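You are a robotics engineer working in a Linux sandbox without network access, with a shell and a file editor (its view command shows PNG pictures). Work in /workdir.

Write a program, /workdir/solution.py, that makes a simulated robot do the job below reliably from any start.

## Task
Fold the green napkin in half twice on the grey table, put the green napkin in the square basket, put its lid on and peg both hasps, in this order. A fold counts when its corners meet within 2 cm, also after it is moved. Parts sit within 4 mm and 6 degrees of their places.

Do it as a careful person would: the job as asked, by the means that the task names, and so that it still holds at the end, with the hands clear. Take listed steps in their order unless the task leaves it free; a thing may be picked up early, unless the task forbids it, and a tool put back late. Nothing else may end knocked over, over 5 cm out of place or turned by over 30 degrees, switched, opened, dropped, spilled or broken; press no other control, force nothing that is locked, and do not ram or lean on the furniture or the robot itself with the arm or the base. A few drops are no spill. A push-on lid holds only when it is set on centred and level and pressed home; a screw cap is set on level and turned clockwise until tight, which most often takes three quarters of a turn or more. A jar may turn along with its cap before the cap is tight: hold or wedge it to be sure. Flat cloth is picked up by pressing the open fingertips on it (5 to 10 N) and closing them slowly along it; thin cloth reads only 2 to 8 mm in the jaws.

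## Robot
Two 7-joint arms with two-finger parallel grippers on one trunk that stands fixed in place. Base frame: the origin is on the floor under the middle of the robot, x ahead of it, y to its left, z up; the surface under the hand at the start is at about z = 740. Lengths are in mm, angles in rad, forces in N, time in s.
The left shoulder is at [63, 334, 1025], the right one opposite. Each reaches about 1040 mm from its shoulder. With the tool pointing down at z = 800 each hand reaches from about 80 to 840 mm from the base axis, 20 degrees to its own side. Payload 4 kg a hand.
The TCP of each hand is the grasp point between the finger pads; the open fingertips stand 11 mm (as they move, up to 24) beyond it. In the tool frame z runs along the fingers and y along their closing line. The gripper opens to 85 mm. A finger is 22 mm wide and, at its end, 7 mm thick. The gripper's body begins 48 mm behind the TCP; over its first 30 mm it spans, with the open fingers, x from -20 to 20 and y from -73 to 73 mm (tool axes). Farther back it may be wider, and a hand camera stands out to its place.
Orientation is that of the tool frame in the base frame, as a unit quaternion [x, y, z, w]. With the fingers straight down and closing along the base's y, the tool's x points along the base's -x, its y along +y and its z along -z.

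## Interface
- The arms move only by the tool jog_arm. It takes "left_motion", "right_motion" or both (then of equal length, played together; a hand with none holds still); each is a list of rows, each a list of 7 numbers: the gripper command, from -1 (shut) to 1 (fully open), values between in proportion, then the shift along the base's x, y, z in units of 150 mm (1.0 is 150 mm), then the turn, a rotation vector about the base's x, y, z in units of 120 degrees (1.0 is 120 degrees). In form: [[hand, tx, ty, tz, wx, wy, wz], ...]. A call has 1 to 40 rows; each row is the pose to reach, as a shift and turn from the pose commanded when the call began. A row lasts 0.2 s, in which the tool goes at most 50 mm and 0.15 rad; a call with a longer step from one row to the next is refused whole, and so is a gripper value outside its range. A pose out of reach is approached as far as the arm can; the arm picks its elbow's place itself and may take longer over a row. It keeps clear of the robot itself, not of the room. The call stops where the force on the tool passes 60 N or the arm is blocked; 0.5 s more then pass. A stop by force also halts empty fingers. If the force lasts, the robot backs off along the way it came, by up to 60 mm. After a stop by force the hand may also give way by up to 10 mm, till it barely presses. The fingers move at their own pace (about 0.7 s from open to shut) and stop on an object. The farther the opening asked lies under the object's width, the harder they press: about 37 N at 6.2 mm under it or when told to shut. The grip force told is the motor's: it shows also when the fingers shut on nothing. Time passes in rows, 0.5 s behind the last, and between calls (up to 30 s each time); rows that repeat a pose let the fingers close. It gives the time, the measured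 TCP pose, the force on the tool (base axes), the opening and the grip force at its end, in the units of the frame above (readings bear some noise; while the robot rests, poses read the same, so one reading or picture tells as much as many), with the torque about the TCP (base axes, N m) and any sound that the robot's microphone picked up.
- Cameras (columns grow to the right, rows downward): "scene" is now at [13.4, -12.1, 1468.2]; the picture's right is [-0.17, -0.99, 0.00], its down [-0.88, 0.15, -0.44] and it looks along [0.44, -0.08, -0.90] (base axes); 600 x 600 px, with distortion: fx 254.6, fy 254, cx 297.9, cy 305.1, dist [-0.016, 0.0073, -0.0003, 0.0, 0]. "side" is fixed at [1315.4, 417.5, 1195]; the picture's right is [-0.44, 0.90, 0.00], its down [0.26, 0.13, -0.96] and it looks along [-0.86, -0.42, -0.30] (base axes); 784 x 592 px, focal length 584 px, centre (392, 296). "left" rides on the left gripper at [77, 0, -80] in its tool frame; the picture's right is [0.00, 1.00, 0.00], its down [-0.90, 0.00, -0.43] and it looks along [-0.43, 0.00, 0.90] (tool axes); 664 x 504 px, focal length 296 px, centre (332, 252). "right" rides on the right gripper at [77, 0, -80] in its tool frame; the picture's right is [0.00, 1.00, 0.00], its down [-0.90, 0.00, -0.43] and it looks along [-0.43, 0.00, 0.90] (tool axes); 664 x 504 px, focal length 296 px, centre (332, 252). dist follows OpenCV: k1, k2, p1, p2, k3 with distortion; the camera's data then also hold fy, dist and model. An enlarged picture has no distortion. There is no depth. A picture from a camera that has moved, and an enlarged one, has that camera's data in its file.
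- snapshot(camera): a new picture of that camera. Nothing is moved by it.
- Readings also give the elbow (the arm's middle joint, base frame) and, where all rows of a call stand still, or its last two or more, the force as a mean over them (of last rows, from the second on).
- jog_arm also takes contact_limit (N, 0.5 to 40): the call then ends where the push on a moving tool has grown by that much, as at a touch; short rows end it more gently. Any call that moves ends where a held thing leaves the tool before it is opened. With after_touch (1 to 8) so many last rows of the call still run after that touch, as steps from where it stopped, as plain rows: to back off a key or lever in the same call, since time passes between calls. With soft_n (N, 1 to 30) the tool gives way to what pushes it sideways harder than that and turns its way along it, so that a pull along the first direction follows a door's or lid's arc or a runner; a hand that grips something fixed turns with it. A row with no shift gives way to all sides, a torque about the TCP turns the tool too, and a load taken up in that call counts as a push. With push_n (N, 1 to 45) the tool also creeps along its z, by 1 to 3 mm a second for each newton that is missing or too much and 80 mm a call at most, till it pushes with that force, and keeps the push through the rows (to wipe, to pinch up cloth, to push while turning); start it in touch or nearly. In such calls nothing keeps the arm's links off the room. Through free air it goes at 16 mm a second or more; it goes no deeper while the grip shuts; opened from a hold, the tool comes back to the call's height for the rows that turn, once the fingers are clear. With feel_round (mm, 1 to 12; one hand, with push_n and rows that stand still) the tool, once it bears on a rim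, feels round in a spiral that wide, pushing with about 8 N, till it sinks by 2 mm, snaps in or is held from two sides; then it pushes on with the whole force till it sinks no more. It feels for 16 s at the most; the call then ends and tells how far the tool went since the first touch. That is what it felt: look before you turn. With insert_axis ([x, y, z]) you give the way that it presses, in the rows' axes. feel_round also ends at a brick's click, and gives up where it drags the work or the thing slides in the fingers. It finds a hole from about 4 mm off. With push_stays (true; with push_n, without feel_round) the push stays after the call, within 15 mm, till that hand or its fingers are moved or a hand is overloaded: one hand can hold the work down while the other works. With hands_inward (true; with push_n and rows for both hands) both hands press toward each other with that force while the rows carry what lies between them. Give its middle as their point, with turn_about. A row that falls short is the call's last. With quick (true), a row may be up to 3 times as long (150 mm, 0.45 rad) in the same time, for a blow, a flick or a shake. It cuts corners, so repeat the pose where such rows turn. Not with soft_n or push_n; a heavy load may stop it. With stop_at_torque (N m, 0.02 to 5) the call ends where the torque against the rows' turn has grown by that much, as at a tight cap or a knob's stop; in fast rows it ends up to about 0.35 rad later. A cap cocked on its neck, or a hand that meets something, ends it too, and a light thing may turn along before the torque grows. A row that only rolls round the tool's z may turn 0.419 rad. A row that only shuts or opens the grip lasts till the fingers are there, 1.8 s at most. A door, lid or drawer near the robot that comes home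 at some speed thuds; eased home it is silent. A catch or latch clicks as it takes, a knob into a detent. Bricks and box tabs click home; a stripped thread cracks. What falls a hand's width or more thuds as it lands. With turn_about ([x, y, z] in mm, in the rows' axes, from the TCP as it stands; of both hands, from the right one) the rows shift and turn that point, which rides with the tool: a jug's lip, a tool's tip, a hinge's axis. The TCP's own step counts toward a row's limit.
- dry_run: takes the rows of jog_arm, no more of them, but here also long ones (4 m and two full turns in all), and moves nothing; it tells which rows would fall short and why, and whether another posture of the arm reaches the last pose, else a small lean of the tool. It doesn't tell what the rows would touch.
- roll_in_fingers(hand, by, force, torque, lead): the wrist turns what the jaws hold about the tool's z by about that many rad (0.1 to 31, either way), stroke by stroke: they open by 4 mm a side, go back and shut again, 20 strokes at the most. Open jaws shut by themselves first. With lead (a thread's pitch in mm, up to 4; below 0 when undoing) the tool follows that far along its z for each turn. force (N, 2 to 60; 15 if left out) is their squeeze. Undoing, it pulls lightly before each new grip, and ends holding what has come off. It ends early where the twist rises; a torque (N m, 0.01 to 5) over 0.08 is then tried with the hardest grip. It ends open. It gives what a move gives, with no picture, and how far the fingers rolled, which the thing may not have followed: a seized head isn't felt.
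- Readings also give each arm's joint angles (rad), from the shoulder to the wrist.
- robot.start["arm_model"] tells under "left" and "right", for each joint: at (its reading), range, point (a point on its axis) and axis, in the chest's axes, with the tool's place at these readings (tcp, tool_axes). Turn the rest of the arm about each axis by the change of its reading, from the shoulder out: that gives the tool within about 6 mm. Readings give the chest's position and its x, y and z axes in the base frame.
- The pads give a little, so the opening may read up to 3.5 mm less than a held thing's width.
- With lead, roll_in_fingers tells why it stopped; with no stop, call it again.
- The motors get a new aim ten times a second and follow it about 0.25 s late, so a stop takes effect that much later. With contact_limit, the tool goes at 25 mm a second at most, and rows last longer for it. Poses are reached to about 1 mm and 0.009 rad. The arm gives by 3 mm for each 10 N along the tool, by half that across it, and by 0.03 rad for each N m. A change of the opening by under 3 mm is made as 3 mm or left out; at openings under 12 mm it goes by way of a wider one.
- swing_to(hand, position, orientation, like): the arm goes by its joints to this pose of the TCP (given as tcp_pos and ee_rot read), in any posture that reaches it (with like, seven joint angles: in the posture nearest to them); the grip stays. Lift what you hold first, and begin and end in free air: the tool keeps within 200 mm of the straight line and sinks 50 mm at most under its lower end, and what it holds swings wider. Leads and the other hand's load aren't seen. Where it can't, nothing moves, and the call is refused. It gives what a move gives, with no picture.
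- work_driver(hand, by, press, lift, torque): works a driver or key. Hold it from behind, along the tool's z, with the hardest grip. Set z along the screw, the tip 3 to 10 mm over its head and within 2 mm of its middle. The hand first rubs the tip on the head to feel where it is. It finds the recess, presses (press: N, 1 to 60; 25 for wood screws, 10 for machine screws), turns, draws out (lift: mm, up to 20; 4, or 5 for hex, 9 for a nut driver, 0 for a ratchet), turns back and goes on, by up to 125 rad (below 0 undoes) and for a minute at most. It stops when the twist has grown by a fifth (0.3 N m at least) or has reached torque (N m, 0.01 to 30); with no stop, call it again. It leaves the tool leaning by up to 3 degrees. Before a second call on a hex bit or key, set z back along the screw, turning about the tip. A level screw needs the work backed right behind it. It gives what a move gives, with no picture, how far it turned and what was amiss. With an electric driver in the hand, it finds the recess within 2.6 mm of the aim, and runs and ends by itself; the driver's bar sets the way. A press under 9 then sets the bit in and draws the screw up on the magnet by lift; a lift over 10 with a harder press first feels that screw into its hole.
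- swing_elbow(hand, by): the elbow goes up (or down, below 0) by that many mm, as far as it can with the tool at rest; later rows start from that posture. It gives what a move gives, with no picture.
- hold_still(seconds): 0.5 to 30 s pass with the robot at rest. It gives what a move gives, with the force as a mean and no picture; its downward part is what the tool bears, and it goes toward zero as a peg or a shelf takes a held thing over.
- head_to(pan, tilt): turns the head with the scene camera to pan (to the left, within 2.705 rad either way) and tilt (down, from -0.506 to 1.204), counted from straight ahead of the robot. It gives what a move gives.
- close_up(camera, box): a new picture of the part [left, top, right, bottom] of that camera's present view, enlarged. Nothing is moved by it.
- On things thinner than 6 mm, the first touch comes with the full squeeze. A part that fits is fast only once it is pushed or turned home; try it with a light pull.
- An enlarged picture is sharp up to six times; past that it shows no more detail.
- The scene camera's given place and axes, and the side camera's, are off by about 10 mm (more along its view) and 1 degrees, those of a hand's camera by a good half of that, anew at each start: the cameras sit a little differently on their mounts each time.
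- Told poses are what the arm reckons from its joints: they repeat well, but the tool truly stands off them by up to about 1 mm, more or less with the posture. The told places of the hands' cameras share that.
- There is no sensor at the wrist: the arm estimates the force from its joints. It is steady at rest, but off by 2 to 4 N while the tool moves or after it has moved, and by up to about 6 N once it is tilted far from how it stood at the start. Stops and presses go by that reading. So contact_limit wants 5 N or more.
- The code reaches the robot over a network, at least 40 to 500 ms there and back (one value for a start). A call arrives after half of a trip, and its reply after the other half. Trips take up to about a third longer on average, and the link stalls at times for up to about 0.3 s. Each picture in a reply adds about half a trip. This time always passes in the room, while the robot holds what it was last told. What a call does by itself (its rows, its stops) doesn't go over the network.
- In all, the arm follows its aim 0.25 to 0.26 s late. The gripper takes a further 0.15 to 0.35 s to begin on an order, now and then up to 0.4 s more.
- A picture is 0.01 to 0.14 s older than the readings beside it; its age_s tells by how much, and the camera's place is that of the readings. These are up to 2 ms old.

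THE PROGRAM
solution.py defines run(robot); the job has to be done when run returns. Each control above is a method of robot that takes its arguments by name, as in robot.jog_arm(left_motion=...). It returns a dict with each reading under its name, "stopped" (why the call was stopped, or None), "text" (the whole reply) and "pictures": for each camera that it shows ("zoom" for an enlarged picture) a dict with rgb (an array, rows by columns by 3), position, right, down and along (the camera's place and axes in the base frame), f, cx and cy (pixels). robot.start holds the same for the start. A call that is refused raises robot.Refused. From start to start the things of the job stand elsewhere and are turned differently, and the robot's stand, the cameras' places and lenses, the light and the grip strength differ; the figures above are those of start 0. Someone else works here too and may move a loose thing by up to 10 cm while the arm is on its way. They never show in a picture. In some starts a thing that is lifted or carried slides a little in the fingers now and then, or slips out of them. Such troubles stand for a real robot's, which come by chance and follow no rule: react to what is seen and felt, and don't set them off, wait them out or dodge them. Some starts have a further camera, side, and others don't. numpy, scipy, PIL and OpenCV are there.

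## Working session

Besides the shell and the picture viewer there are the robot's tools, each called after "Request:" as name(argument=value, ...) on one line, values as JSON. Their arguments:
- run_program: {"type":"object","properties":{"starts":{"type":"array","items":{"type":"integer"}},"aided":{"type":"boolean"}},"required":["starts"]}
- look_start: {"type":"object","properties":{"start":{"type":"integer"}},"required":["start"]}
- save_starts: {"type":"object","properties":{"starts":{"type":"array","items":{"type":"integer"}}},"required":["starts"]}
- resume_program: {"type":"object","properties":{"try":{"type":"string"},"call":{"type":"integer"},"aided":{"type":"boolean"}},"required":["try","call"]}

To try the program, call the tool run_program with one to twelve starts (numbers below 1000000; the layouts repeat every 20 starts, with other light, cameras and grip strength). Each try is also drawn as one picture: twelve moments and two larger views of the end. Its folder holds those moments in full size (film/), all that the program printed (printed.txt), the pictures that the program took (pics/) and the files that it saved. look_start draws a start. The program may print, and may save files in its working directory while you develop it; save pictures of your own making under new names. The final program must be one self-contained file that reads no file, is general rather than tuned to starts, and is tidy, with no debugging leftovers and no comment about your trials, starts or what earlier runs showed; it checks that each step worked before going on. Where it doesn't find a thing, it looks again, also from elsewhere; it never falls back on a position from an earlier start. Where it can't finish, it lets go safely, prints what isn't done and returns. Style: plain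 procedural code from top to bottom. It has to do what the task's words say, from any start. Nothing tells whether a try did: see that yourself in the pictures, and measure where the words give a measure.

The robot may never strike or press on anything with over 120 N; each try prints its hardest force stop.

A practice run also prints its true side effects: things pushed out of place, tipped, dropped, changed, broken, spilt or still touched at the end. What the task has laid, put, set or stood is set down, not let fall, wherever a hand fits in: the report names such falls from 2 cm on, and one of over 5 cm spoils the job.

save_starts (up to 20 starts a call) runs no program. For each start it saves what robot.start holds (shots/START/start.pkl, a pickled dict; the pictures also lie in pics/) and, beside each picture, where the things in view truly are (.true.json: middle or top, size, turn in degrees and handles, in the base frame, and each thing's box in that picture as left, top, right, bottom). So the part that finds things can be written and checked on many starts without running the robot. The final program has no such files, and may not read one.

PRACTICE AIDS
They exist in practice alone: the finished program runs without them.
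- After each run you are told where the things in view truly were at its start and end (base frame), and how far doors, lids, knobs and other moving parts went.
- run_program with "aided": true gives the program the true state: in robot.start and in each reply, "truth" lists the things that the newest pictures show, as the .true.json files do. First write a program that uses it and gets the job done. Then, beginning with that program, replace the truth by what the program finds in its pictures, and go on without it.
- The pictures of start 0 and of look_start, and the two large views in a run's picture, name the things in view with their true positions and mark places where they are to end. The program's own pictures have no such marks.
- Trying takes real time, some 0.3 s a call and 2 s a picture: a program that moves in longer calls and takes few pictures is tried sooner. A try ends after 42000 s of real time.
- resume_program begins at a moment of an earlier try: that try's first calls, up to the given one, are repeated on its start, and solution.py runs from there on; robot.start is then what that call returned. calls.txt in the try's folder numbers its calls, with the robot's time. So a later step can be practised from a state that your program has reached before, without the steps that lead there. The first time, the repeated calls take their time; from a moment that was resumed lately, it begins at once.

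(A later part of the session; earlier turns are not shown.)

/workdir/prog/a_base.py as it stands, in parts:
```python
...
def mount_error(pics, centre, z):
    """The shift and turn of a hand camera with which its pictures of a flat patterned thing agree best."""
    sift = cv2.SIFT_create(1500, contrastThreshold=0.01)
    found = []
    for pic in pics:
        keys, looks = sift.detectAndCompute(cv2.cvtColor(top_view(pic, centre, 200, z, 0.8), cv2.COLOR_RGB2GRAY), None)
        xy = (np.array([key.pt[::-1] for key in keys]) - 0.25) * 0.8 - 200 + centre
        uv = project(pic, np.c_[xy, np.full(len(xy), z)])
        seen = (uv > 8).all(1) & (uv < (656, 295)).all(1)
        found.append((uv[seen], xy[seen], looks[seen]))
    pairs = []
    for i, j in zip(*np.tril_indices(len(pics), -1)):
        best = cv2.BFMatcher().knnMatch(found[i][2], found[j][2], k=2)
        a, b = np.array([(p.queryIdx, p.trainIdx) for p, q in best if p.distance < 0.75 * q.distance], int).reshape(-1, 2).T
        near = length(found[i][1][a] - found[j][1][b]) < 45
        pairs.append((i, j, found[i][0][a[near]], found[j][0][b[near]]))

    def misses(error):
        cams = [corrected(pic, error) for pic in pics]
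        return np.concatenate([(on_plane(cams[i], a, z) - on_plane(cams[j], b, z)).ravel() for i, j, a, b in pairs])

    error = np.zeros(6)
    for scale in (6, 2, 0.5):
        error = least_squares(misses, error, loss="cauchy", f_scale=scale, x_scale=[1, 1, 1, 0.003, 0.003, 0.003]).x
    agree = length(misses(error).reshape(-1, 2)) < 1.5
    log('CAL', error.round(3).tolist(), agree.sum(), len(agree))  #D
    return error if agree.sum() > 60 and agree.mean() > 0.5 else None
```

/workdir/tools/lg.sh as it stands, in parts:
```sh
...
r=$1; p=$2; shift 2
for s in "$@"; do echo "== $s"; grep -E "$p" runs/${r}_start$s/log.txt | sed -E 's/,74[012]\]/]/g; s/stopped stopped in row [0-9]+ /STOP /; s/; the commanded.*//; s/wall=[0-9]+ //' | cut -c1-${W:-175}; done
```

Request:
run_program(starts=[4,24,64,9,49,69,10,17,0,15,8,12], aided=true)

```text
start 4: the program ran to its end; ended at 332 s after 167 calls; force stops 0; side effects: none; picture: runs/053_start4/film.png
truly, at the start (base frame, mm): green napkin middle [530.0, -9.0, 758.0], its own corners [[501.0, 0.0, 741.0], [434.0, -81.0, 741.0], [612.0, -126.0, 741.0], [640.0, 124.0, 741.0]], 37% lying open; grey table top [635.0, -90.0, 740.0], turned -90.0 degrees; square basket top [572.0, -274.0, 745.0], turned -7.0 degrees; plaited basket middle [572.0, -274.0, 770.0], turned -7.0 degrees; plaited lid middle [464.0, 422.0, 759.0], turned -149.0 degrees; basket peg middle [333.0, -222.0, 760.0], turned -105.0 degrees; basket peg middle [326.0, -348.0, 760.0], turned -72.0 degrees; folded blue t-shirt middle [481.0, -555.0, 771.0], turned -89.0 degrees; folded blue t-shirt middle [480.0, -563.0, 750.0], turned -91.0 degrees
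truly, at the end (base frame, mm): green napkin middle [566.0, -293.0, 748.0], its own corners [[654.0, -229.0, 752.0], [652.0, -212.0, 748.0], [664.0, -213.0, 750.0], [665.0, -221.0, 749.0]], 26% lying open; grey table top [635.0, -90.0, 740.0], turned -90.0 degrees; square basket top [569.0, -278.0, 745.0], turned -6.0 degrees; plaited basket middle [569.0, -278.0, 770.0], turned -6.0 degrees; plaited lid middle [463.0, 427.0, 759.0], turned -90.0 degrees; basket peg middle [333.0, -222.0, 760.0], turned -105.0 degrees; basket peg middle [326.0, -348.0, 760.0], turned -72.0 degrees; folded blue t-shirt middle [481.0, -555.0, 771.0], turned -89.0 degrees; folded blue t-shirt middle [480.0, -563.0, 750.0], turned -91.0 degrees

start 24: the program ran to its end; ended at 323 s after 139 calls; force stops 0; side effects: none; picture: runs/053_start24/film.png
truly, at the start (base frame, mm): green napkin middle [530.0, -9.0, 758.0], its own corners [[501.0, 0.0, 741.0], [434.0, -81.0, 741.0], [612.0, -126.0, 741.0], [640.0, 124.0, 741.0]], 37% lying open; grey table top [635.0, -90.0, 740.0], turned -90.0 degrees; square basket top [572.0, -274.0, 745.0], turned -7.0 degrees; plaited basket middle [572.0, -274.0, 770.0], turned -7.0 degrees; plaited lid middle [464.0, 422.0, 759.0], turned -149.0 degrees; basket peg middle [333.0, -222.0, 760.0], turned -105.0 degrees; basket peg middle [326.0, -348.0, 760.0], turned -72.0 degrees; folded blue t-shirt middle [481.0, -555.0, 771.0], turned -89.0 degrees; folded blue t-shirt middle [480.0, -563.0, 750.0], turned -91.0 degrees
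truly, at the end (base frame, mm): green napkin middle [566.0, -280.0, 751.0], its own corners [[630.0, -190.0, 750.0], [628.0, -189.0, 748.0], [643.0, -187.0, 750.0], [641.0, -191.0, 749.0]], 24% lying open; grey table top [635.0, -90.0, 740.0], turned -90.0 degrees; square basket top [571.0, -280.0, 745.0], turned -7.0 degrees; plaited basket middle [571.0, -280.0, 770.0], turned -7.0 degrees; plaited lid middle [461.0, 428.0, 759.0], turned -90.0 degrees; basket peg middle [333.0, -222.0, 760.0], turned -105.0 degrees; basket peg middle [326.0, -348.0, 760.0], turned -72.0 degrees; folded blue t-shirt middle [481.0, -555.0, 771.0], turned -89.0 degrees; folded blue t-shirt middle [480.0, -563.0, 750.0], turned -91.0 degrees

start 64: the program ran to its end; ended at 264 s after 132 calls; force stops 0; side effects: none; picture: runs/053_start64/film.png
truly, at the start (base frame, mm): green napkin middle [530.0, -9.0, 758.0], its own corners [[501.0, 0.0, 741.0], [434.0, -81.0, 741.0], [612.0, -126.0, 741.0], [640.0, 124.0, 741.0]], 37% lying open; grey table top [635.0, -90.0, 740.0], turned -90.0 degrees; square basket top [572.0, -274.0, 745.0], turned -6.0 degrees; plaited basket middle [572.0, -274.0, 770.0], turned -6.0 degrees; plaited lid middle [464.0, 422.0, 759.0], turned -149.0 degrees; basket peg middle [333.0, -222.0, 760.0], turned -105.0 degrees; basket peg middle [326.0, -348.0, 760.0], turned -72.0 degrees; folded blue t-shirt middle [481.0, -555.0, 771.0], turned -89.0 degrees; folded blue t-shirt middle [480.0, -563.0, 750.0], turned -91.0 degrees
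truly, at the end (base frame, mm): green napkin middle [567.0, -280.0, 747.0], its own corners [[646.0, -201.0, 752.0], [649.0, -194.0, 749.0], [655.0, -198.0, 749.0], [662.0, -204.0, 749.0]], 26% lying open; grey table top [635.0, -90.0, 740.0], turned -90.0 degrees; square basket top [570.0, -278.0, 745.0], turned -6.0 degrees; plaited basket middle [570.0, -278.0, 770.0], turned -6.0 degrees; plaited lid middle [457.0, 429.0, 759.0], turned -90.0 degrees; basket peg middle [333.0, -222.0, 760.0], turned -105.0 degrees; basket peg middle [326.0, -348.0, 760.0], turned -72.0 degrees; folded blue t-shirt middle [481.0, -555.0, 771.0], turned -89.0 degrees; folded blue t-shirt middle [480.0, -563.0, 750.0], turned -91.0 degrees

start 9: the program ran to its end; ended at 374 s after 170 calls; force stops 0; side effects: none; picture: runs/053_start9/film.png
truly, at the start (base frame, mm): green napkin middle [568.0, 9.0, 759.0], its own corners [[525.0, 31.0, 741.0], [459.0, -59.0, 749.0], [600.0, -146.0, 741.0], [663.0, 107.0, 741.0]], 34% lying open; grey table top [635.0, -90.0, 740.0], turned -90.0 degrees; square basket top [577.0, -287.0, 745.0], turned -87.0 degrees; plaited basket middle [577.0, -287.0, 770.0], turned -87.0 degrees; plaited lid middle [487.0, 410.0, 759.0], turned -106.0 degrees; basket peg middle [343.0, -225.0, 760.0], turned -59.0 degrees; basket peg middle [358.0, -392.0, 760.0], turned -69.0 degrees; folded blue t-shirt middle [481.0, -555.0, 771.0], turned -89.0 degrees; folded blue t-shirt middle [480.0, -563.0, 750.0], turned -91.0 degrees
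truly, at the end (base frame, mm): green napkin middle [577.0, -287.0, 748.0], its own corners [[640.0, -206.0, 750.0], [637.0, -188.0, 753.0], [646.0, -185.0, 753.0], [657.0, -191.0, 749.0]], 27% lying open; grey table top [635.0, -90.0, 740.0], turned -90.0 degrees; square basket top [575.0, -291.0, 745.0], turned -86.0 degrees; plaited basket middle [575.0, -291.0, 770.0], turned -86.0 degrees; plaited lid middle [487.0, 410.0, 759.0], turned -106.0 degrees; basket peg middle [343.0, -225.0, 760.0], turned -59.0 degrees; basket peg middle [358.0, -392.0, 760.0], turned -69.0 degrees; folded blue t-shirt middle [481.0, -555.0, 771.0], turned -89.0 degrees; folded blue t-shirt middle [480.0, -563.0, 750.0], turned -91.0 degrees

start 49: the program ran to its end; ended at 324 s after 142 calls; force stops 0; side effects: none; picture: runs/053_start49/film.png
truly, at the start (base frame, mm): green napkin middle [568.0, 9.0, 759.0], its own corners [[525.0, 31.0, 741.0], [459.0, -59.0, 749.0], [600.0, -146.0, 741.0], [663.0, 107.0, 741.0]], 34% lying open; grey table top [635.0, -90.0, 740.0], turned -90.0 degrees; square basket top [577.0, -287.0, 745.0], turned -87.0 degrees; plaited basket middle [577.0, -287.0, 770.0], turned -87.0 degrees; plaited lid middle [487.0, 410.0, 759.0], turned -106.0 degrees; basket peg middle [343.0, -225.0, 760.0], turned -59.0 degrees; basket peg middle [358.0, -392.0, 760.0], turned -69.0 degrees; folded blue t-shirt middle [481.0, -555.0, 771.0], turned -89.0 degrees; folded blue t-shirt middle [480.0, -563.0, 750.0], turned -91.0 degrees
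truly, at the end (base frame, mm): green napkin middle [575.0, -304.0, 747.0], its own corners [[645.0, -215.0, 751.0], [646.0, -210.0, 747.0], [648.0, -207.0, 746.0], [655.0, -213.0, 746.0]], 26% lying open; grey table top [635.0, -90.0, 740.0], turned -90.0 degrees; square basket top [574.0, -292.0, 745.0], turned -86.0 degrees; plaited basket middle [574.0, -292.0, 770.0], turned -86.0 degrees; plaited lid middle [487.0, 410.0, 759.0], turned -106.0 degrees; basket peg middle [343.0, -225.0, 760.0], turned -59.0 degrees; basket peg middle [358.0, -392.0, 760.0], turned -69.0 degrees; folded blue t-shirt middle [481.0, -555.0, 771.0], turned -89.0 degrees; folded blue t-shirt middle [480.0, -563.0, 750.0], turned -91.0 degrees

start 69: the program ran to its end; ended at 223 s after 115 calls; force stops 0; side effects: none; picture: runs/053_start69/film.png
truly, at the start (base frame, mm): green napkin middle [568.0, 9.0, 759.0], its own corners [[525.0, 32.0, 741.0], [459.0, -59.0, 749.0], [600.0, -146.0, 741.0], [663.0, 107.0, 741.0]], 34% lying open; grey table top [635.0, -90.0, 740.0], turned -90.0 degrees; square basket top [577.0, -287.0, 745.0], turned -87.0 degrees; plaited basket middle [577.0, -287.0, 770.0], turned -87.0 degrees; plaited lid middle [487.0, 410.0, 759.0], turned -106.0 degrees; basket peg middle [343.0, -225.0, 760.0], turned -59.0 degrees; basket peg middle [358.0, -392.0, 760.0], turned -69.0 degrees; folded blue t-shirt middle [481.0, -555.0, 771.0], turned -89.0 degrees; folded blue t-shirt middle [480.0, -563.0, 750.0], turned -91.0 degrees
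truly, at the end (base frame, mm): green napkin middle [598.0, 140.0, 743.0], its own corners [[672.0, 230.0, 741.0], [699.0, 199.0, 741.0], [680.0, 225.0, 744.0], [676.0, 228.0, 741.0]], 26% lying open; grey table top [635.0, -90.0, 740.0], turned -90.0 degrees; square basket top [577.0, -287.0, 745.0], turned -87.0 degrees; plaited basket middle [577.0, -287.0, 770.0], turned -87.0 degrees; plaited lid middle [487.0, 410.0, 759.0], turned -106.0 degrees; basket peg middle [343.0, -225.0, 760.0], turned -59.0 degrees; basket peg middle [358.0, -392.0, 760.0], turned -69.0 degrees

start 10: the program ran to its end; ended at 402 s after 194 calls; force stops 0; side effects: none; picture: runs/053_start10/film.png
truly, at the start (base frame, mm): green napkin middle [570.0, 10.0, 757.0], its own corners [[535.0, 23.0, 741.0], [485.0, -81.0, 741.0], [668.0, -80.0, 741.0], [624.0, 110.0, 741.0]], 32% lying open; grey table top [635.0, -140.0, 740.0], turned -90.0 degrees; square basket top [564.0, -326.0, 745.0], turned -78.0 degrees; plaited basket middle [564.0, -326.0, 770.0], turned -78.0 degrees; plaited lid middle [449.0, 349.0, 759.0], turned 176.0 degrees; basket peg middle [340.0, -286.0, 760.0], turned -101.0 degrees; basket peg middle [325.0, -434.0, 760.0], turned -101.0 degrees; folded blue t-shirt middle [481.0, -605.0, 771.0], turned -89.0 degrees; folded blue t-shirt middle [480.0, -613.0, 750.0], turned -91.0 degrees
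truly, at the end (base frame, mm): green napkin middle [557.0, -345.0, 748.0], its own corners [[604.0, -238.0, 747.0], [619.0, -240.0, 752.0], [622.0, -244.0, 747.0], [610.0, -244.0, 750.0]], 26% lying open; grey table top [635.0, -140.0, 740.0], turned -90.0 degrees; square basket top [563.0, -329.0, 745.0], turned -78.0 degrees; plaited basket middle [563.0, -329.0, 770.0], turned -78.0 degrees; plaited lid middle [453.0, 361.0, 759.0], turned 90.0 degrees; basket peg middle [340.0, -286.0, 760.0], turned -101.0 degrees; basket peg middle [325.0, -434.0, 760.0], turned -101.0 degrees; folded blue t-shirt middle [481.0, -605.0, 771.0], turned -89.0 degrees; folded blue t-shirt middle [480.0, -613.0, 750.0], turned -91.0 degrees

start 17: the program ran to its end; ended at 390 s after 181 calls; force stops 0; side effects: none; picture: runs/053_start17/film.png
truly, at the start (base frame, mm): green napkin middle [473.0, 129.0, 761.0], its own corners [[438.0, 147.0, 741.0], [388.0, 34.0, 776.0], [543.0, -24.0, 741.0], [532.0, 216.0, 741.0]], 29% lying open; grey table top [535.0, -40.0, 740.0], turned -90.0 degrees; square basket top [477.0, -249.0, 745.0], turned -97.0 degrees; plaited basket middle [477.0, -249.0, 770.0], turned -97.0 degrees; plaited lid middle [398.0, 428.0, 759.0], turned 154.0 degrees; basket peg middle [222.0, -201.0, 760.0], turned -100.0 degrees; basket peg middle [221.0, -326.0, 760.0], turned -103.0 degrees; folded blue t-shirt middle [381.0, -505.0, 771.0], turned -89.0 degrees; folded blue t-shirt middle [380.0, -513.0, 750.0], turned -91.0 degrees; small yellow t-shirt middle [743.0, -531.0, 772.0], its own corners (two of the hem, then the upper outer ends) [[664.0, -536.0, 741.0], [736.0, -527.0, 741.0], [792.0, -629.0, 741.0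], [688.0, -454.0, 741.0]], the middle of its top edge [827.0, -553.0, 745.0], 20% lying open
truly, at the end (base frame, mm): green napkin middle [467.0, -256.0, 748.0], its own corners [[540.0, -177.0, 750.0], [538.0, -167.0, 748.0], [553.0, -169.0, 752.0], [557.0, -171.0, 754.0]], 26% lying open; grey table top [535.0, -40.0, 740.0], turned -90.0 degrees; square basket top [474.0, -254.0, 745.0], turned -96.0 degrees; plaited basket middle [474.0, -254.0, 770.0], turned -96.0 degrees; plaited lid middle [421.0, 429.0, 759.0], turned 90.0 degrees; basket peg middle [222.0, -201.0, 760.0], turned -100.0 degrees; basket peg middle [221.0, -326.0, 760.0], turned -103.0 degrees; folded blue t-shirt middle [381.0, -505.0, 771.0], turned -89.0 degrees; folded blue t-shirt middle [380.0, -513.0, 750.0], turned -91.0 degrees

start 0: the program ran to its end; ended at 320 s after 160 calls; force stops 0; side effects: none; picture: runs/053_start0/film.png
truly, at the start (base frame, mm): green napkin middle [549.0, -29.0, 759.0], its own corners [[519.0, -17.0, 741.0], [460.0, -105.0, 741.0], [591.0, -159.0, 741.0], [664.0, 84.0, 741.0]], 33% lying open; grey table top [635.0, -140.0, 740.0], turned -90.0 degrees; square basket top [550.0, -334.0, 745.0], turned -77.0 degrees; plaited basket middle [550.0, -334.0, 770.0], turned -77.0 degrees; plaited lid middle [472.0, 316.0, 759.0], turned -21.0 degrees; basket peg middle [317.0, -258.0, 760.0], turned -106.0 degrees; basket peg middle [328.0, -425.0, 760.0], turned -88.0 degrees; folded blue t-shirt middle [481.0, -605.0, 771.0], turned -89.0 degrees; folded blue t-shirt middle [480.0, -613.0, 750.0], turned -91.0 degrees
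truly, at the end (base frame, mm): green napkin middle [547.0, -347.0, 748.0], its own corners [[601.0, -248.0, 752.0], [589.0, -239.0, 749.0], [603.0, -243.0, 748.0], [611.0, -245.0, 748.0]], 26% lying open; grey table top [635.0, -140.0, 740.0], turned -90.0 degrees; square basket top [548.0, -338.0, 745.0], turned -77.0 degrees; plaited basket middle [548.0, -338.0, 770.0], turned -77.0 degrees; plaited lid middle [474.0, 355.0, 759.0], turned -90.0 degrees; basket peg middle [317.0, -258.0, 760.0], turned -106.0 degrees; basket peg middle [328.0, -425.0, 760.0], turned -88.0 degrees; folded blue t-shirt middle [481.0, -605.0, 771.0], turned -89.0 degrees; folded blue t-shirt middle [480.0, -613.0, 750.0], turned -91.0 degrees

start 15: the program ran to its end; ended at 348 s after 160 calls; force stops 0; side effects: none; picture: runs/053_start15/film.png
truly, at the start (base frame, mm): green napkin middle [423.0, -6.0, 760.0], its own corners [[390.0, 26.0, 741.0], [313.0, -36.0, 741.0], [475.0, -99.0, 741.0], [523.0, 46.0, 741.0]], 31% lying open; grey table top [585.0, -90.0, 740.0], turned -90.0 degrees; square basket top [472.0, -259.0, 745.0], turned -10.0 degrees; plaited basket middle [472.0, -259.0, 770.0], turned -10.0 degrees; plaited lid middle [429.0, 356.0, 759.0], turned -162.0 degrees; basket peg middle [274.0, -224.0, 760.0], turned -123.0 degrees; basket peg middle [296.0, -369.0, 760.0], turned -88.0 degrees; folded blue t-shirt middle [431.0, -555.0, 771.0], turned -89.0 degrees; folded blue t-shirt middle [430.0, -563.0, 750.0], turned -91.0 degrees
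truly, at the end (base frame, mm): green napkin middle [540.0, 107.0, 741.0], its own corners [[717.0, 285.0, 744.0], [722.0, -66.0, 741.0], [368.0, -74.0, 745.0], [362.0, 277.0, 742.0]], 100% lying open; grey table top [585.0, -90.0, 740.0], turned -90.0 degrees; square basket top [472.0, -259.0, 745.0], turned -10.0 degrees; plaited basket middle [472.0, -259.0, 770.0], turned -10.0 degrees; plaited lid middle [427.0, 444.0, 759.0], turned -90.0 degrees; basket peg middle [274.0, -224.0, 760.0], turned -123.0 degrees; basket peg middle [296.0, -369.0, 760.0], turned -88.0 degrees
Stopped: time. Not done: folding the napkin and putting it in the basket.

start 8: the program ran to its end; ended at 278 s after 134 calls; force stops 0; side effects: none; picture: runs/053_start8/film.png
truly, at the start (base frame, mm): green napkin middle [423.0, 21.0, 760.0], its own corners [[402.0, 35.0, 741.0], [327.0, -40.0, 741.0], [480.0, -101.0, 741.0], [542.0, 140.0, 741.0]], 34% lying open; grey table top [585.0, -140.0, 740.0], turned -90.0 degrees; square basket top [498.0, -323.0, 745.0], turned -98.0 degrees; plaited basket middle [498.0, -323.0, 770.0], turned -98.0 degrees; plaited lid middle [414.0, 309.0, 759.0], turned 168.0 degrees; basket peg middle [292.0, -280.0, 760.0], turned -106.0 degrees; basket peg middle [281.0, -406.0, 760.0], turned -83.0 degrees; folded blue t-shirt middle [431.0, -605.0, 771.0], turned -89.0 degrees; folded blue t-shirt middle [430.0, -613.0, 750.0], turned -91.0 degrees
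truly, at the end (base frame, mm): green napkin middle [492.0, -338.0, 747.0], its own corners [[574.0, -259.0, 752.0], [574.0, -257.0, 748.0], [587.0, -264.0, 747.0], [596.0, -266.0, 746.0]], 27% lying open; grey table top [585.0, -140.0, 740.0], turned -90.0 degrees; square basket top [495.0, -327.0, 745.0], turned -98.0 degrees; plaited basket middle [495.0, -327.0, 770.0], turned -98.0 degrees; plaited lid middle [419.0, 360.0, 759.0], turned 90.0 degrees; basket peg middle [292.0, -280.0, 760.0], turned -106.0 degrees; basket peg middle [281.0, -406.0, 760.0], turned -83.0 degrees; folded blue t-shirt middle [431.0, -605.0, 771.0], turned -89.0 degrees; folded blue t-shirt middle [430.0, -613.0, 750.0], turned -91.0 degrees

start 12: the program ran to its end; ended at 354 s after 143 calls; force stops 0; side effects: none; picture: runs/053_start12/film.png
truly, at the start (base frame, mm): green napkin middle [551.0, 123.0, 760.0], its own corners [[523.0, 160.0, 741.0], [444.0, 95.0, 741.0], [570.0, -26.0, 741.0], [627.0, 196.0, 741.0]], 31% lying open; grey table top [685.0, -40.0, 740.0], turned -90.0 degrees; square basket top [615.0, -208.0, 745.0], turned -103.0 degrees; plaited basket middle [615.0, -208.0, 770.0], turned -103.0 degrees; plaited lid middle [530.0, 414.0, 759.0], turned 172.0 degrees; basket peg middle [407.0, -184.0, 760.0], turned -91.0 degrees; basket peg middle [406.0, -340.0, 760.0], turned -95.0 degrees; folded blue t-shirt middle [531.0, -505.0, 771.0], turned -89.0 degrees; folded blue t-shirt middle [530.0, -513.0, 750.0], turned -91.0 degrees
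truly, at the end (base frame, mm): green napkin middle [567.0, 133.0, 742.0], its own corners [[375.0, 285.0, 753.0], [422.0, -63.0, 741.0], [666.0, -20.0, 741.0], [728.0, 322.0, 741.0]], 90% lying open; grey table top [685.0, -40.0, 740.0], turned -90.0 degrees; square basket top [615.0, -208.0, 745.0], turned -103.0 degrees; plaited basket middle [615.0, -208.0, 770.0], turned -103.0 degrees; plaited lid middle [519.0, 480.0, 759.0], turned 90.0 degrees; basket peg middle [407.0, -184.0, 760.0], turned -91.0 degrees; basket peg middle [406.0, -340.0, 760.0], turned -95.0 degrees
Stopped: time. Not done: folding the napkin and putting it in the basket.
```

```bash
cd /workdir; for s in 4 24 64 9 49 69 10 17 0 8; do echo "== $s $(grep -o "'iron': ([^t]*" runs/053_start$s/log.txt | cut -c1-60) $(grep -oE "'(tilt|over)': [-0-9.]*" runs/053_start$s/log.txt | tr '\n' ' ')"; grep -E "FOLD1|PACKET|IRON|SCOOP" runs/053_start$s/log.txt | sed -E 's/ T \[\[.*//; s/share //; s/contrast //g; s/top \[[-0-9,]*\] //; s/D\[[-0-9,]*\] CBA//; s/wall.* \| r//' | cut -c1-150; done
```

```text
== 4 'iron': ((3, 0.78), (3, 0.3), (1, 0.3), (1, 0.78)), 'limi 'tilt': 0.2 'over': -0.1 
 254 FOLD1 under [677,273] off [-2,3] beyond [2,2] 0.10
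 272 PACKET 1.03 0.11 lie 0.01 tip -3 beyond [6,8] MEET 19/18  [6,6,1] [8,-1,1] [18,-2,5]
 282 IRON 3 0.78 MEET 16/15  [5,6,1] [7,-2,1] [15,-1,5]  top16
 287 IRON 3 0.3 MEET 16/15  [6,7,1] [8,-1,1] [15,-1,5]  top14
 292 IRON 1 0.3 MEET 15/14  [6,6,1] [8,-1,1] [14,-2,5]  top14
 296 IRON 1 0.78 MEET 15/14  [6,6,1] [8,-1,1] [14,-2,5]  top14
 303 PACKET 1.02 0.11 lie 0.02 tip -1 beyond [6,8] MEET 15/14  [6,6,1] [8,-1,1] [14,-2,5]
 315 SCOOP  [543.7,133.6,766.4] F[-3,-1,8] w2.9 g27 q7 -1.6
 330 PACKET 1.00 0.12 lie -0.08 tip 13 beyond [14,18] MEET 19/19  [-2,8,1] [-14,8,-1] [-10,-9,3]
== 24 'iron': ((1, 0.3), (1, 0.78), (3, 0.78), (3, 0.3)), 'limi 'tilt': 0.3 'over': -0.1 
 231 FOLD1 under [675,274] off [-4,3] beyond [4,1] 0.09
 251 PACKET 1.04 0.10 lie 0.01 tip -2 beyond [7,6] MEET 18/18  [3,2,2] [7,-4,1] [17,-6,4]
 267 IRON 1 0.3 MEET 18/17  [3,2,2] [7,-4,1] [16,-7,4]  top19
 273 IRON 1 0.78 MEET 18/17  [3,2,2] [7,-4,1] [16,-7,4]  top19
 280 IRON 3 0.78 MEET 17/17  [3,2,2] [7,-4,1] [15,-7,4]  top15
 286 IRON 3 0.3 MEET 17/17  [3,3,2] [7,-4,1] [15,-7,4]  top15
 290 PACKET 1.03 0.11 lie 0.01 tip -2 beyond [6,6] MEET 17/17  [3,3,2] [7,-4,1] [15,-7,4]
 303 SCOOP  [543.4,133.7,766.1] F[-1,0,8] w2.8 g25 q7 -1.6
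 320 PACKET 0.92 0.12 lie 0.01 tip 5 beyond [15,7] MEET 15/15  [2,4,1] [-13,2,-1] [-11,1,1]
== 64 'iron': ((1, 0.3), (1, 0.78)), 'limi 'tilt': 0.2 'over': -0.1 
 192 FOLD1 under [677,270] off [-2,-1] beyond [4,4] 0.10
 210 PACKET 1.03 0.12 lie 0.01 tip -3 beyond [5,4] MEET 17/17  [-3,1,0] [2,-2,1] [13,-4,2]
 224 IRON 1 0.3 MEET 15/15  [-3,1,1] [2,-2,1] [11,-5,3]  top20
 228 IRON 1 0.78 MEET 15/15  [-3,1,1] [2,-2,1] [11,-5,3]  top20
 235 PACKET 1.03 0.12 lie 0.01 tip -3 beyond [5,6] MEET 15/15  [-3,1,1] [2,-2,1] [11,-5,3]
 246 SCOOP  [542.7,130.5,766.5] F[-3,-3,8] w4.3 g8 q7 -1.6
 262 PACKET 0.99 0.13 lie -0.04 tip 6 beyond [15,9] MEET 17/16  [-7,6,0] [-13,9,0] [-16,2,3]
== 9 'iron': ((3, 0.78), (3, 0.3), (1, 0.3), (1, 0.78)), 'limi 'tilt': 0.3 'over': -0.1 
 290 FOLD1 under [676,231] off [-3,2] beyond [2,2] 0.11
 309 PACKET 1.01 0.12 lie 0.01 tip -3 beyond [6,9] MEET 17/16  [-2,2,2] [0,-6,2] [11,-8,4]
 320 IRON 3 0.78 MEET 15/15  [-2,2,2] [0,-6,2] [10,-7,4]  top15
 325 IRON 3 0.3 MEET 14/14  [-2,2,2] [0,-6,2] [9,-7,4]  top15
 333 IRON 1 0.3 MEET 15/15  [-2,1,2] [0,-6,2] [9,-9,3]  top15
 338 IRON 1 0.78 MEET 15/15  [-2,1,2] [0,-7,2] [9,-9,3]  top15
 345 PACKET 1.02 0.12 lie 0.01 tip -2 beyond [5,10] MEET 15/15  [-2,1,2] [0,-7,2] [9,-9,3]
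 357 SCOOP  [537.4,87.3,766.2] F[0,-1,9] w2.5 g8 q7 -1.6
 372 PACKET 1.01 0.13 lie 0.15 tip 18 beyond [19,21] MEET 23/23  [-10,8,4] [-19,6,4] [-19,-12,1]
== 49 'iron': ((1, 0.3), (1, 0.78), (3, 0.78), (3, 0.3)), 'limi 'tilt': 0.2 'over': -0.1 
 236 FOLD1 under [677,229] off [-2,0] beyond [1,4] 0.10
 255 PACKET 1.01 0.11 lie 0.01 tip -5 beyond [5,8] MEET 20/19  [0,6,1] [7,-2,1] [15,-5,8]
 271 IRON 1 0.3 MEET 19/18  [0,6,1] [7,-3,1] [13,-6,8]  top18
 276 IRON 1 0.78 MEET 19/18  [0,6,1] [7,-3,1] [13,-6,8]  top18
 284 IRON 3 0.78 MEET 18/17  [0,6,1] [7,-3,1] [12,-6,8]  top14
 289 IRON 3 0.3 MEET 18/17  [0,6,1] [7,-3,1] [12,-6,8]  top14
 292 PACKET 1.01 0.12 lie 0.02 tip -2 beyond [5,9] MEET 18/17  [0,6,1] [7,-3,1] [12,-6,8]
 305 SCOOP  [540.9,90.7,766.2] F[-1,-1,9] w5.3 g5 q7 -1.6
 321 PACKET 1.00 0.13 lie 0.10 tip 3 beyond [9,8] MEET 11/10  [-6,7,0] [-9,4,1] [-10,-1,5]
== 69 'iron': ((1, 0.3), (1, 0.78)), 'limi 'tilt': 0.3 'over': -0.1 
 182 FOLD1 under [678,223] off [-1,-2] beyond [3,10] 0.10
 198 PACKET 1.00 0.11 lie -0.03 tip -3 beyond [6,17] MEET 26/26  [4,-1,0] [8,-4,2] [18,-19,2]
 210 IRON 1 0.3 MEET 27/27  [4,-1,0] [8,-5,2] [18,-20,2]  top19
 214 IRON 1 0.78 MEET 41/41  [4,-2,0] [8,-5,3] [27,-31,0]  top18
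 220 PACKET 1.00 0.11 lie -0.03 tip -4 beyond [6,26] MEET 41/41  [4,-2,0] [8,-5,3] [28,-30,0]
== 10 'iron': ((3, 0.78), (3, 0.3), (1, 0.3), (1, 0.78)), 'limi 'tilt': 0.2 'over': -0.05 
 324 FOLD1 under [675,205] off [-1,1] beyond [2,5] 0.12
 343 PACKET 1.00 0.12 lie 0.02 tip -1 beyond [5,8] MEET 14/14  [1,-2,0] [-3,4,1] [5,-7,1]
 353 IRON 3 0.78 MEET 13/13  [1,-2,0] [-3,4,1] [4,-7,1]  top18
 358 IRON 3 0.3 MEET 13/13  [1,-2,0] [-3,4,1] [4,-7,1]  top17
 364 IRON 1 0.3 MEET 13/13  [1,-2,0] [-3,4,1] [4,-7,1]  top16
 368 IRON 1 0.78 MEET 13/13  [1,-2,0] [-3,4,1] [4,-7,1]  top13
 375 PACKET 1.01 0.12 lie 0.02 tip -0 beyond [5,8] MEET 13/13  [1,-2,0] [-3,4,1] [4,-7,1]
 386 SCOOP  [533.8,67.0,765.7] F[-1,2,8] w3.5 g14 q7 -1.5
 400 PACKET 0.99 0.13 lie 0.29 tip 1 beyond [12,8] MEET 19/19  [-2,5,5] [-16,11,0] [-12,3,3]
== 17 'iron': ((1, 0.3), (1, 0.78), (3, 0.78), (3, 0.3)), 'limi 'tilt': 0.3 'over': -0.05 
 309 FOLD1 under [675,274] off [-4,4] beyond [4,1] 0.11
 329 PACKET 1.00 0.12 lie 0.02 tip -1 beyond [3,5] MEET 9/8  [-1,3,1] [-3,-2,2] [5,-3,3]
 342 IRON 1 0.3 MEET 8/8  [-1,3,1] [-4,-2,2] [4,-3,3]  top18
 347 IRON 1 0.78 MEET 8/8  [-1,3,1] [-4,-2,2] [4,-3,2]  top18
 353 IRON 3 0.78 MEET 8/8  [-1,3,1] [-3,-2,1] [4,-3,2]  top17
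 358 IRON 3 0.3 MEET 7/7  [-1,3,1] [-3,-2,2] [3,-3,3]  top14
 362 PACKET 1.00 0.12 lie 0.02 tip 0 beyond [5,7] MEET 7/7  [-1,3,1] [-3,-2,2] [3,-3,3]
 374 SCOOP  [536.4,135.0,766.0] F[-3,-2,8] w2.7 g16 q7 -1.5
 388 PACKET 1.02 0.13 lie 0.04 tip 9 beyond [19,13] MEET 20/19  [-4,2,-2] [-19,5,-6] [-17,-5,-4]
== 0 'iron': ((1, 0.3), (1, 0.78)), 'limi 'tilt': 0.2 'over': -0.05 
 254 FOLD1 under [653,198] off [-4,2] beyond [2,2] 0.10
 270 PACKET 1.02 0.12 lie 0.03 tip -4 beyond [3,13] MEET 30/30  [1,3,0] [-11,11,0] [14,-5,4]
 282 IRON 1 0.3 MEET 29/29  [1,3,0] [-11,10,0] [14,-5,4]  top20
 286 IRON 1 0.78 MEET 29/29  [1,3,0] [-11,10,1] [14,-5,4]  top18
 293 PACKET 1.02 0.12 lie 0.03 tip -4 beyond [4,13] MEET 29/29  [1,3,0] [-11,10,1] [14,-5,4]
 304 SCOOP  [514.5,61.8,766.1] F[-3,-3,9] w3.2 g26 q7 -1.5
 318 PACKET 0.99 0.13 lie 0.28 tip 3 beyond [10,11] MEET 23/23  [-7,4,0] [-20,12,1] [-10,0,4]
== 8 'iron': ((1, 0.3), (1, 0.78), (3, 0.78), (3, 0.3)), 'limi 'tilt': 0.2 'over': -0.05 
 193 FOLD1 under [679,204] off [0,0] beyond [2,2] 0.10
 215 PACKET 1.01 0.12 lie 0.02 tip -1 beyond [6,2] MEET 10/9  [4,2,1] [4,-2,2] [9,-1,5]
 228 IRON 1 0.3 MEET 10/8  [4,1,1] [4,-2,2] [8,-2,5]  top17
 234 IRON 1 0.78 MEET 10/8  [4,1,1] [4,-2,2] [8,-2,5]  top17
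 240 IRON 3 0.78 MEET 10/8  [4,1,1] [4,-2,2] [8,-2,5]  top13
 245 IRON 3 0.3 MEET 10/8  [4,1,1] [4,-2,2] [8,-2,5]  top12
 248 PACKET 1.01 0.12 lie 0.02 tip -0 beyond [5,4] MEET 10/8  [4,1,1] [4,-2,2] [8,-2,5]
 261 SCOOP  [538.3,65.1,766.1] F[-2,0,7] w2.8 g38 q7 -1.4
 276 PACKET 1.03 0.13 lie -0.08 tip 1 beyond [22,4] MEET 24/24  [-9,1,1] [-23,7,2] [-22,5,6]
```

```bash
cd /workdir; for s in 4 24 64 9 49 69 10 17 0 15 8 12; do echo "== $s"; grep -E "HOLD|SHAPE|FLAT|SHORT|SWING|INTR" runs/053_start$s/log.txt | python -c "
import sys,re
o=[]
for l in sys.stdin:
    w=l.split()
    if w[1]=='HOLD': o.append(('2' if 'left\', \'right' in l else '1')+('>' if float(w[-1])>0 else '<')+('' if 'span 0' in l else 'l%.1f'%float(re.search(r'line (\S+)',l)[1])))
    elif w[1]=='SHAPE': o.append(w[3])
    elif w[1]=='FLAT': o.append('m'+w[3]+'s'+w[7])
    else: o.append(w[1]+w[0])
print(' '.join(o))
"; done
```

```text
== 4
SWING0 SWING52 SWING55 0.34 2>l1.5 0.80 2<l-0.1 0.91 2<l3.2 0.98 m[17,1,2,2,-1,-1,6,0]s-2 2<l-0.0 0.93 2>l1.6 1.00 m[1,1,0,4,0,-1,0,-1]s5 1.00 m[0,1,0,3,-1,-1,0,-1]s5
== 24
SWING0 SWING67 SWING72 0.34 2>l1.5 0.76 2<l-0.1 0.98 m[0,1,10,12,-1,1,2,0]s-3 2>l1.6 1.00 m[1,5,2,1,2,1,0,-1]s1 1.00 m[1,5,1,2,2,1,1,-1]s2
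== 64
SWING0 SWING57 SWING60 0.35 2>l1.5 0.81 2<l-0.1 0.98 m[0,0,2,14,1,0,2,-1]s2 2>l1.6 0.98 m[6,0,2,2,2,-1,0,-1]s0 0.98 m[6,0,2,2,3,-1,0,-1]s-0
== 9
SWING0 SWING40 SWING43 0.30 2>l1.3 0.81 2<l-0.0 0.91 2>l1.6 0.98 m[1,2,0,14,3,0,1,0]s2 2>l1.6 0.93 2<l3.1 0.97 m[16,3,2,3,0,-1,2,0]s-6 2<l-0.0 1.00 m[3,1,2,1,2,0,0,-1]s1 1.00 m[3,0,2,1,2,1,1,-1]s1
== 49
SWING0 SWING43 SWING46 0.30 2>l1.3 0.68 2<l0.1 0.97 m[2,1,3,21,0,2,2,0]s9 2>l1.6 0.90 2<l1.5 0.98 m[2,1,3,7,0,0,7,0]s1 0.98 m[2,1,3,7,0,0,7,-1]s1
== 69
SWING0 SWING36 SWING38 0.30 2>l1.2 0.30 2>l1.3 0.62 2<l0.1 0.84 2<l3.3 0.98 m[3,2,1,6,0,-1,5,0]s2
== 10
SWING0 SWING56 SWING58 0.27 2>l1.7 0.89 2<l3.2 0.90 2<l-0.0 0.92 2<l3.1 0.93 2<l3.2 0.96 m[1,1,27,7,1,0,4,-1]s-5 2>l1.6 0.95 2<l1.6 0.98 m[0,3,2,7,0,0,3,-2]s0 0.98 m[0,3,2,6,1,0,4,-1]s-1
== 17
SWING0 SWING59 SWING63 0.23 2>l1.6 0.60 2<l3.0 0.85 2<l-0.1 0.91 2>l1.4 0.97 m[17,9,2,1,3,0,0,0]s-11 2<l-0.0 0.96 m[0,2,2,15,0,-1,3,-1]s8 2>l1.6 0.98 m[3,1,2,3,3,0,1,0]s2 0.98 m[3,1,1,1,4,-1,0,-1]s2 SWING323
== 0
SWING0 SWING52 SWING54 0.28 2>l1.3 0.77 2<l-0.2 0.95 m[17,1,2,15,-1,1,5,0]s-0 2<l0.1 0.97 m[1,2,15,5,1,0,-1,0]s-6 2>l1.5 1.00 m[2,2,2,3,3,1,0,-1]s-3 1.00 m[2,1,1,3,3,1,0,0]s-4 2<l3.2 0.99 m[6,1,4,3,-1,0,5,-1]s-1
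== 15
SWING0 SWING55 SWING59 0.30 2<l2.7 0.40 2>l1.5 0.86 2<l1.5 0.99 m[5,0,1,4,1,-1,4,0]s-7 2<l3.1 0.99 m[3,3,4,1,2,1,1,1]s4 0.50 2>l1.6 0.60 2>l1.6 0.96 2<l1.7 0.94 m[2,1,4,11,2,0,5,-1]s11 2>l1.6
== 8
SWING0 SWING59 SWING62 0.31 2>l1.2 0.80 2<l-0.0 0.93 2>l1.6 0.99 m[3,3,1,-1,2,0,0,-1]s7 SWING208
== 12
SWING0 SWING67 0.24 2>l1.3 0.68 2<l3.1 0.93 2<l0.0 0.93 2>l1.5 0.90 2<l1.6 0.91 2>l1.5 0.88 2<l1.8 0.88 2>l1.5
```

```bash
cd /workdir; for r in 34 35 36 37 38 39 40 41 42 43; do d=$(ls -d runs/0${r}_start*); echo "=== $d"; python - $d <<'E'
import sys,re
s=open(sys.argv[1]+'/solution.py').read()
m=list(re.finditer(r'^def run\(.*?(?=^def |\Z)',s,re.M|re.S))[-1][0]
print('\n'.join(l[:210] for l in m.split('\n') if re.search(r'path|lift|hang|PATH|for .* in \(\(|haul|nudge',l))[:700])
E
grep -E "##|MEET" $d/log.txt | sed -E 's/p[0-9]+ //' | cut -c1-130 | tail -5; done
```

```text
=== runs/034_start0
    haul(robot, hold, basket, length, V['top'], V['mode'], *V['open'])
## Tgate t=177 85.1/0 2.8/36 [[561, -115, 741], [502, -100, 743], [515, -99, 743], [514, -100, 742]] 890.0
## Trim t=179 84.9/0 2.8/37 [[605, -287, 746], [553, -271, 750], [560, -268, 749], [560, -267, 748]] 894.0
## Tin t=180 85.1/0 3.2/37 [[608, -286, 746], [553, -271, 749], [560, -268, 749], [560, -267, 748]] 806.0
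## Topen t=184 84.9/0 50.8/2 [[607, -274, 746], [551, -262, 749], [558, -258, 749], [556, -259, 748]] 805.0
## END t=186 84.9/0 85.1/0 [[607, -274, 747], [550, -262, 749], [557, -259, 749], [556, -259, 748]] 809.0
=== runs/035_start0
    haul(robot, hold, basket, length, V['top'])
    for n, (push, z, size) in enumerate(V['nudges']):
        nudge(robot, a - 50 * unit(yaw + np.pi / 4), size * unit(yaw + 0.75 * np.pi), push, z, yaw, 'N%d' % n)
TRIAL = dict(start=0, scoop=(35,0,0), top=825, nudges=[(0,750,12),(0,748,12),(2,750,12),(6,750,-12),(0,747,-12)])
## N1 t=195 85.1/0 0.0/28 [[617, -235, 747], [580, -213, 750], [589, -213, 749], [589, -213, 748]] 766.0
## N2 t=200 85.1/0 0.0/28 [[606, -228, 748], [570, -214, 759], [581, -212, 751], [581, -212, 750]] 766.0
## N3 t=204 85.1/0 0.0/29 [[617, -234, 748], [581, -214, 750], [592, -214, 750], [590, -214, 750]] 766.0
## N4 t=209 85.1/0 0.0/28 [[629, -241, 748], [593, -219, 750], [604, -220, 750], [602, -219, 750]] 766.0
## END t=212 85.1/0 85.1/0 [[629, -241, 748], [593, -219, 750], [604, -220, 750], [602, -219, 750]] 766.0
=== runs/036_start0
    haul(robot, hold, basket, unit(nearest(basket[1] + np.pi / 4, V['way'], np.pi / 2)), V['top'], V['last'])
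## Tdrag t=173 85.1/0 2.8/36 [[494, 56, 746], [486, 64, 743], [496, 57, 743], [495, 56, 742]] 813.0
## Tgate t=179 85.1/0 2.8/37 [[400, -74, 746], [389, -72, 742], [402, -72, 743], [402, -74, 742]] 844.0
## Trim t=181 85.1/0 2.8/37 [[392, -195, 746], [382, -200, 748], [391, -194, 741], [390, -196, 743]] 820.0
## Tin t=184 85.1/0 2.8/36 [[481, -264, 754], [472, -269, 748], [477, -258, 750], [477, -252, 750]] 772.0
## END t=188 85.1/0 85.1/0 [[484, -268, 753], [475, -274, 748], [481, -262, 749], [481, -257, 749]] 767.0
=== runs/037_start0
    haul(robot, hold, basket, unit(nearest(basket[1] + np.pi / 4, V['way'], np.pi / 2)), V['top'], V['last'])
TRIAL = dict(start=0, scoop=(45,0,0), top=970, fixed=True, way=-2.35, last=88, path=((-220,960),(-170,940),(-100,915),(-30,890),(25,850),(60,800)))
## Tdrag t=176 85.1/0 2.8/37 [[726, -113, 773], [728, -94, 776], [717, -110, 769], [696, -142, 767]] 990.0
## Tgate t=180 85.1/0 2.8/37 [[677, -193, 743], [677, -172, 747], [658, -183, 741], [663, -216, 741]] 960.0
## Trim t=182 84.9/0 2.8/37 [[665, -171, 781], [643, -159, 787], [647, -167, 772], [663, -191, 756]] 910.0
## Tin t=184 85.1/0 2.8/37 [[610, -239, 749], [591, -232, 746], [606, -235, 746], [639, -256, 756]] 778.0
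## END t=188 85.1/0 85.1/0 [[609, -242, 749], [589, -234, 746], [604, -237, 746], [637, -259, 756]] 776.0
=== runs/038_start0
    haul(robot, hold, basket, unit(nearest(basket[1] + np.pi / 4, V['way'], np.pi / 2)), V['top'], V['last'])
TRIAL = dict(start=0, scoop=(45,0,0), top=0, way=-2.35, last=88, path=((-290,775),(-215,812),(-160,815),(-110,812),(-60,800),(0,785),(45,768)))
## Tgate t=182 85.1/0 2.8/37 [[700, -41, 746], [690, -38, 743], [701, -41, 743], [701, -43, 742]] 834.0
## Trim t=184 85.1/0 2.8/37 [[665, -127, 742], [660, -125, 741], [677, -127, 741], [675, -125, 741]] 818.0
## Trim2 t=185 85.1/0 2.8/37 [[609, -169, 806], [607, -167, 801], [632, -167, 790], [643, -166, 792]] 824.0
## Tin t=187 85.1/0 2.8/37 [[602, -236, 751], [601, -233, 747], [623, -237, 749], [634, -242, 752]] 772.0
## END t=191 85.1/0 85.1/0 [[601, -237, 750], [600, -235, 747], [622, -239, 749], [633, -244, 751]] 766.0
=== runs/039_start0
    haul(robot, hold, basket, unit(nearest(basket[1] + np.pi / 4, V['way'], np.pi / 2)), V['top'], V['last'])
TRIAL = dict(start=0, scoop=(45,0,0), top=0, way=0, last=0, path=((-40,340,770),(-55,290,770),(-50,240,775),(-45,180,812),(-45,130,820),(-42,80,820),(-30,30,808),(-5,-15,790),(30,-45,770),(62,-62,753)))
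## Trim1 t=178 84.9/0 2.8/37 [[474, -146, 744], [463, -150, 741], [474, -146, 741], [474, -147, 741]] 829.0
## Trim2 t=180 84.9/0 2.8/37 [[511, -242, 819], [500, -238, 815], [514, -231, 817], [518, -230, 816]] 819.0
## Trim3 t=182 84.9/0 2.8/37 [[486, -235, 787], [477, -235, 781], [491, -233, 788], [495, -231, 790]] 790.0
## Trim4 t=183 84.9/0 2.8/37 [[479, -247, 756], [472, -250, 751], [481, -237, 757], [482, -234, 760]] 773.0
## END t=188 85.1/0 85.1/0 [[481, -250, 752], [473, -254, 748], [482, -239, 752], [484, -234, 754]] 770.0
=== runs/040_start0
    haul(robot, hold, basket, unit(nearest(basket[1] + np.pi / 4, V['way'], np.pi / 2)), V['top'], V['last'])
TRIAL = dict(start=0, scoop=(45,0,0), top=0, way=0, last=0, stops=[8,9,10,11,12,14], path=((-40,340,770),(-55,290,770),(-50,240,775),(-45,180,815),(-45,130,830),(-42,80,835),(-30,30,835),(-5,-15,835),(30,-50,83
## Trim9 t=179 84.9/0 3.7/13 [[480, -190, 787], [473, -191, 784], [485, -184, 770], [493, -192, 760]] 853.0
## Trim10 t=180 85.1/0 3.7/13 [[503, -236, 757], [497, -237, 752], [511, -228, 765], [517, -226, 759]] 848.0
## Trim11 t=181 84.9/0 3.7/13 [[504, -275, 753], [498, -278, 749], [505, -260, 751], [510, -256, 750]] 838.0
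## Trim12 t=182 84.9/0 3.7/14 [[504, -274, 752], [498, -277, 748], [504, -259, 751], [510, -256, 750]] 869.0
## Trim14 t=184 85.1/0 3.7/14 [[502, -275, 752], [497, -278, 748], [503, -260, 751], [509, -257, 750]] 781.0
=== runs/041_start0
    haul(robot, hold, basket, unit(nearest(basket[1] + np.pi / 4, V['way'], np.pi / 2)), V['top'], V['last'])
TRIAL = dict(start=0, scoop=(45,0,0), top=0, way=0, last=0, speed=245, stops=[11], path=((-40,340,770),(-55,290,770),(-50,242,775),(-48,200,800),(-45,155,815),(-43,107,815),(-35,63,797),(-20,20,780),(5,-20,768)
## FOLD2 t=159 49.9/0 49.9/0 [[629, 204, 746], [618, 211, 743], [628, 204, 743], [627, 202, 742]] 760.0
## Tdown t=166 85.1/0 57.3/0 [[629, 204, 746], [618, 211, 743], [628, 204, 743], [626, 202, 742]] 760.0
## Tshut t=172 85.1/0 3.9/14 [[624, 203, 746], [616, 210, 743], [625, 203, 744], [624, 201, 742]] 765.0
## Trim11 t=178 85.1/0 3.7/13 [[500, -226, 787], [490, -227, 780], [508, -226, 763], [523, -213, 764]] 810.0
=== runs/042_start0
    haul(robot, hold, basket, unit(nearest(basket[1] + np.pi / 4, V['way'], np.pi / 2)), V['top'], V['last'])
TRIAL = dict(start=0, share=0.5, scoop=(35,0,0), top=0, way=0, last=0, stops=[5,7,9,11], path=((-20,420,762),(-25,360,762),(-15,300,762),(-5,240,765),(0,190,795),(0,140,818),(0,85,820),(0,30,812),(0,-20,790),(0
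## Tshut t=170 84.9/0 2.3/17 [[626, 205, 745], [616, 212, 742], [625, 204, 742], [624, 203, 741]] 784.0
## Trim5 t=176 85.1/0 2.3/17 [[437, 48, 746], [427, 44, 742], [437, 54, 743], [438, 52, 742]] 795.0
## Trim7 t=178 85.1/0 2.3/16 [[434, -97, 746], [429, -104, 742], [435, -89, 743], [437, -91, 742]] 855.0
## Trim9 t=181 85.1/0 2.3/17 [[439, -205, 763], [438, -210, 762], [455, -183, 741], [462, -178, 741]] 850.0
## Trim11 t=183 85.1/0 2.3/16 [[456, -271, 750], [455, -274, 746], [471, -240, 754], [482, -234, 755]] 789.0
=== runs/043_start0
    haul(robot, hold, basket, unit(nearest(basket[1] + np.pi / 4, V['way'], np.pi / 2)), V['top'], V['last'])
TRIAL = dict(start=0, scoop=(45,0,0), top=0, way=0, last=0, speed=150, stops=[7,12], path=((-15,345,765),(20,320,765),(45,280,765),(45,235,775),(42,180,812),(40,130,820),(36,80,820),(28,30,812),(5,-15,798),(-30
## FOLD2 t=159 49.9/0 49.9/0 [[629, 204, 746], [618, 211, 743], [628, 204, 743], [627, 202, 742]] 760.0
## Tdown t=166 85.1/0 57.3/0 [[629, 204, 746], [618, 211, 743], [628, 203, 743], [626, 202, 742]] 759.0
## Tshut t=172 85.1/0 2.8/37 [[624, 203, 746], [616, 210, 743], [626, 203, 744], [624, 201, 742]] 768.0
## Trim7 t=178 85.1/0 2.8/36 [[547, -30, 746], [536, -31, 743], [548, -29, 743], [549, -31, 742]] 832.0
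## Trim12 t=181 85.1/0 2.8/36 [[577, -223, 752], [570, -215, 748], [588, -217, 749], [594, -217, 750]] 772.0
```

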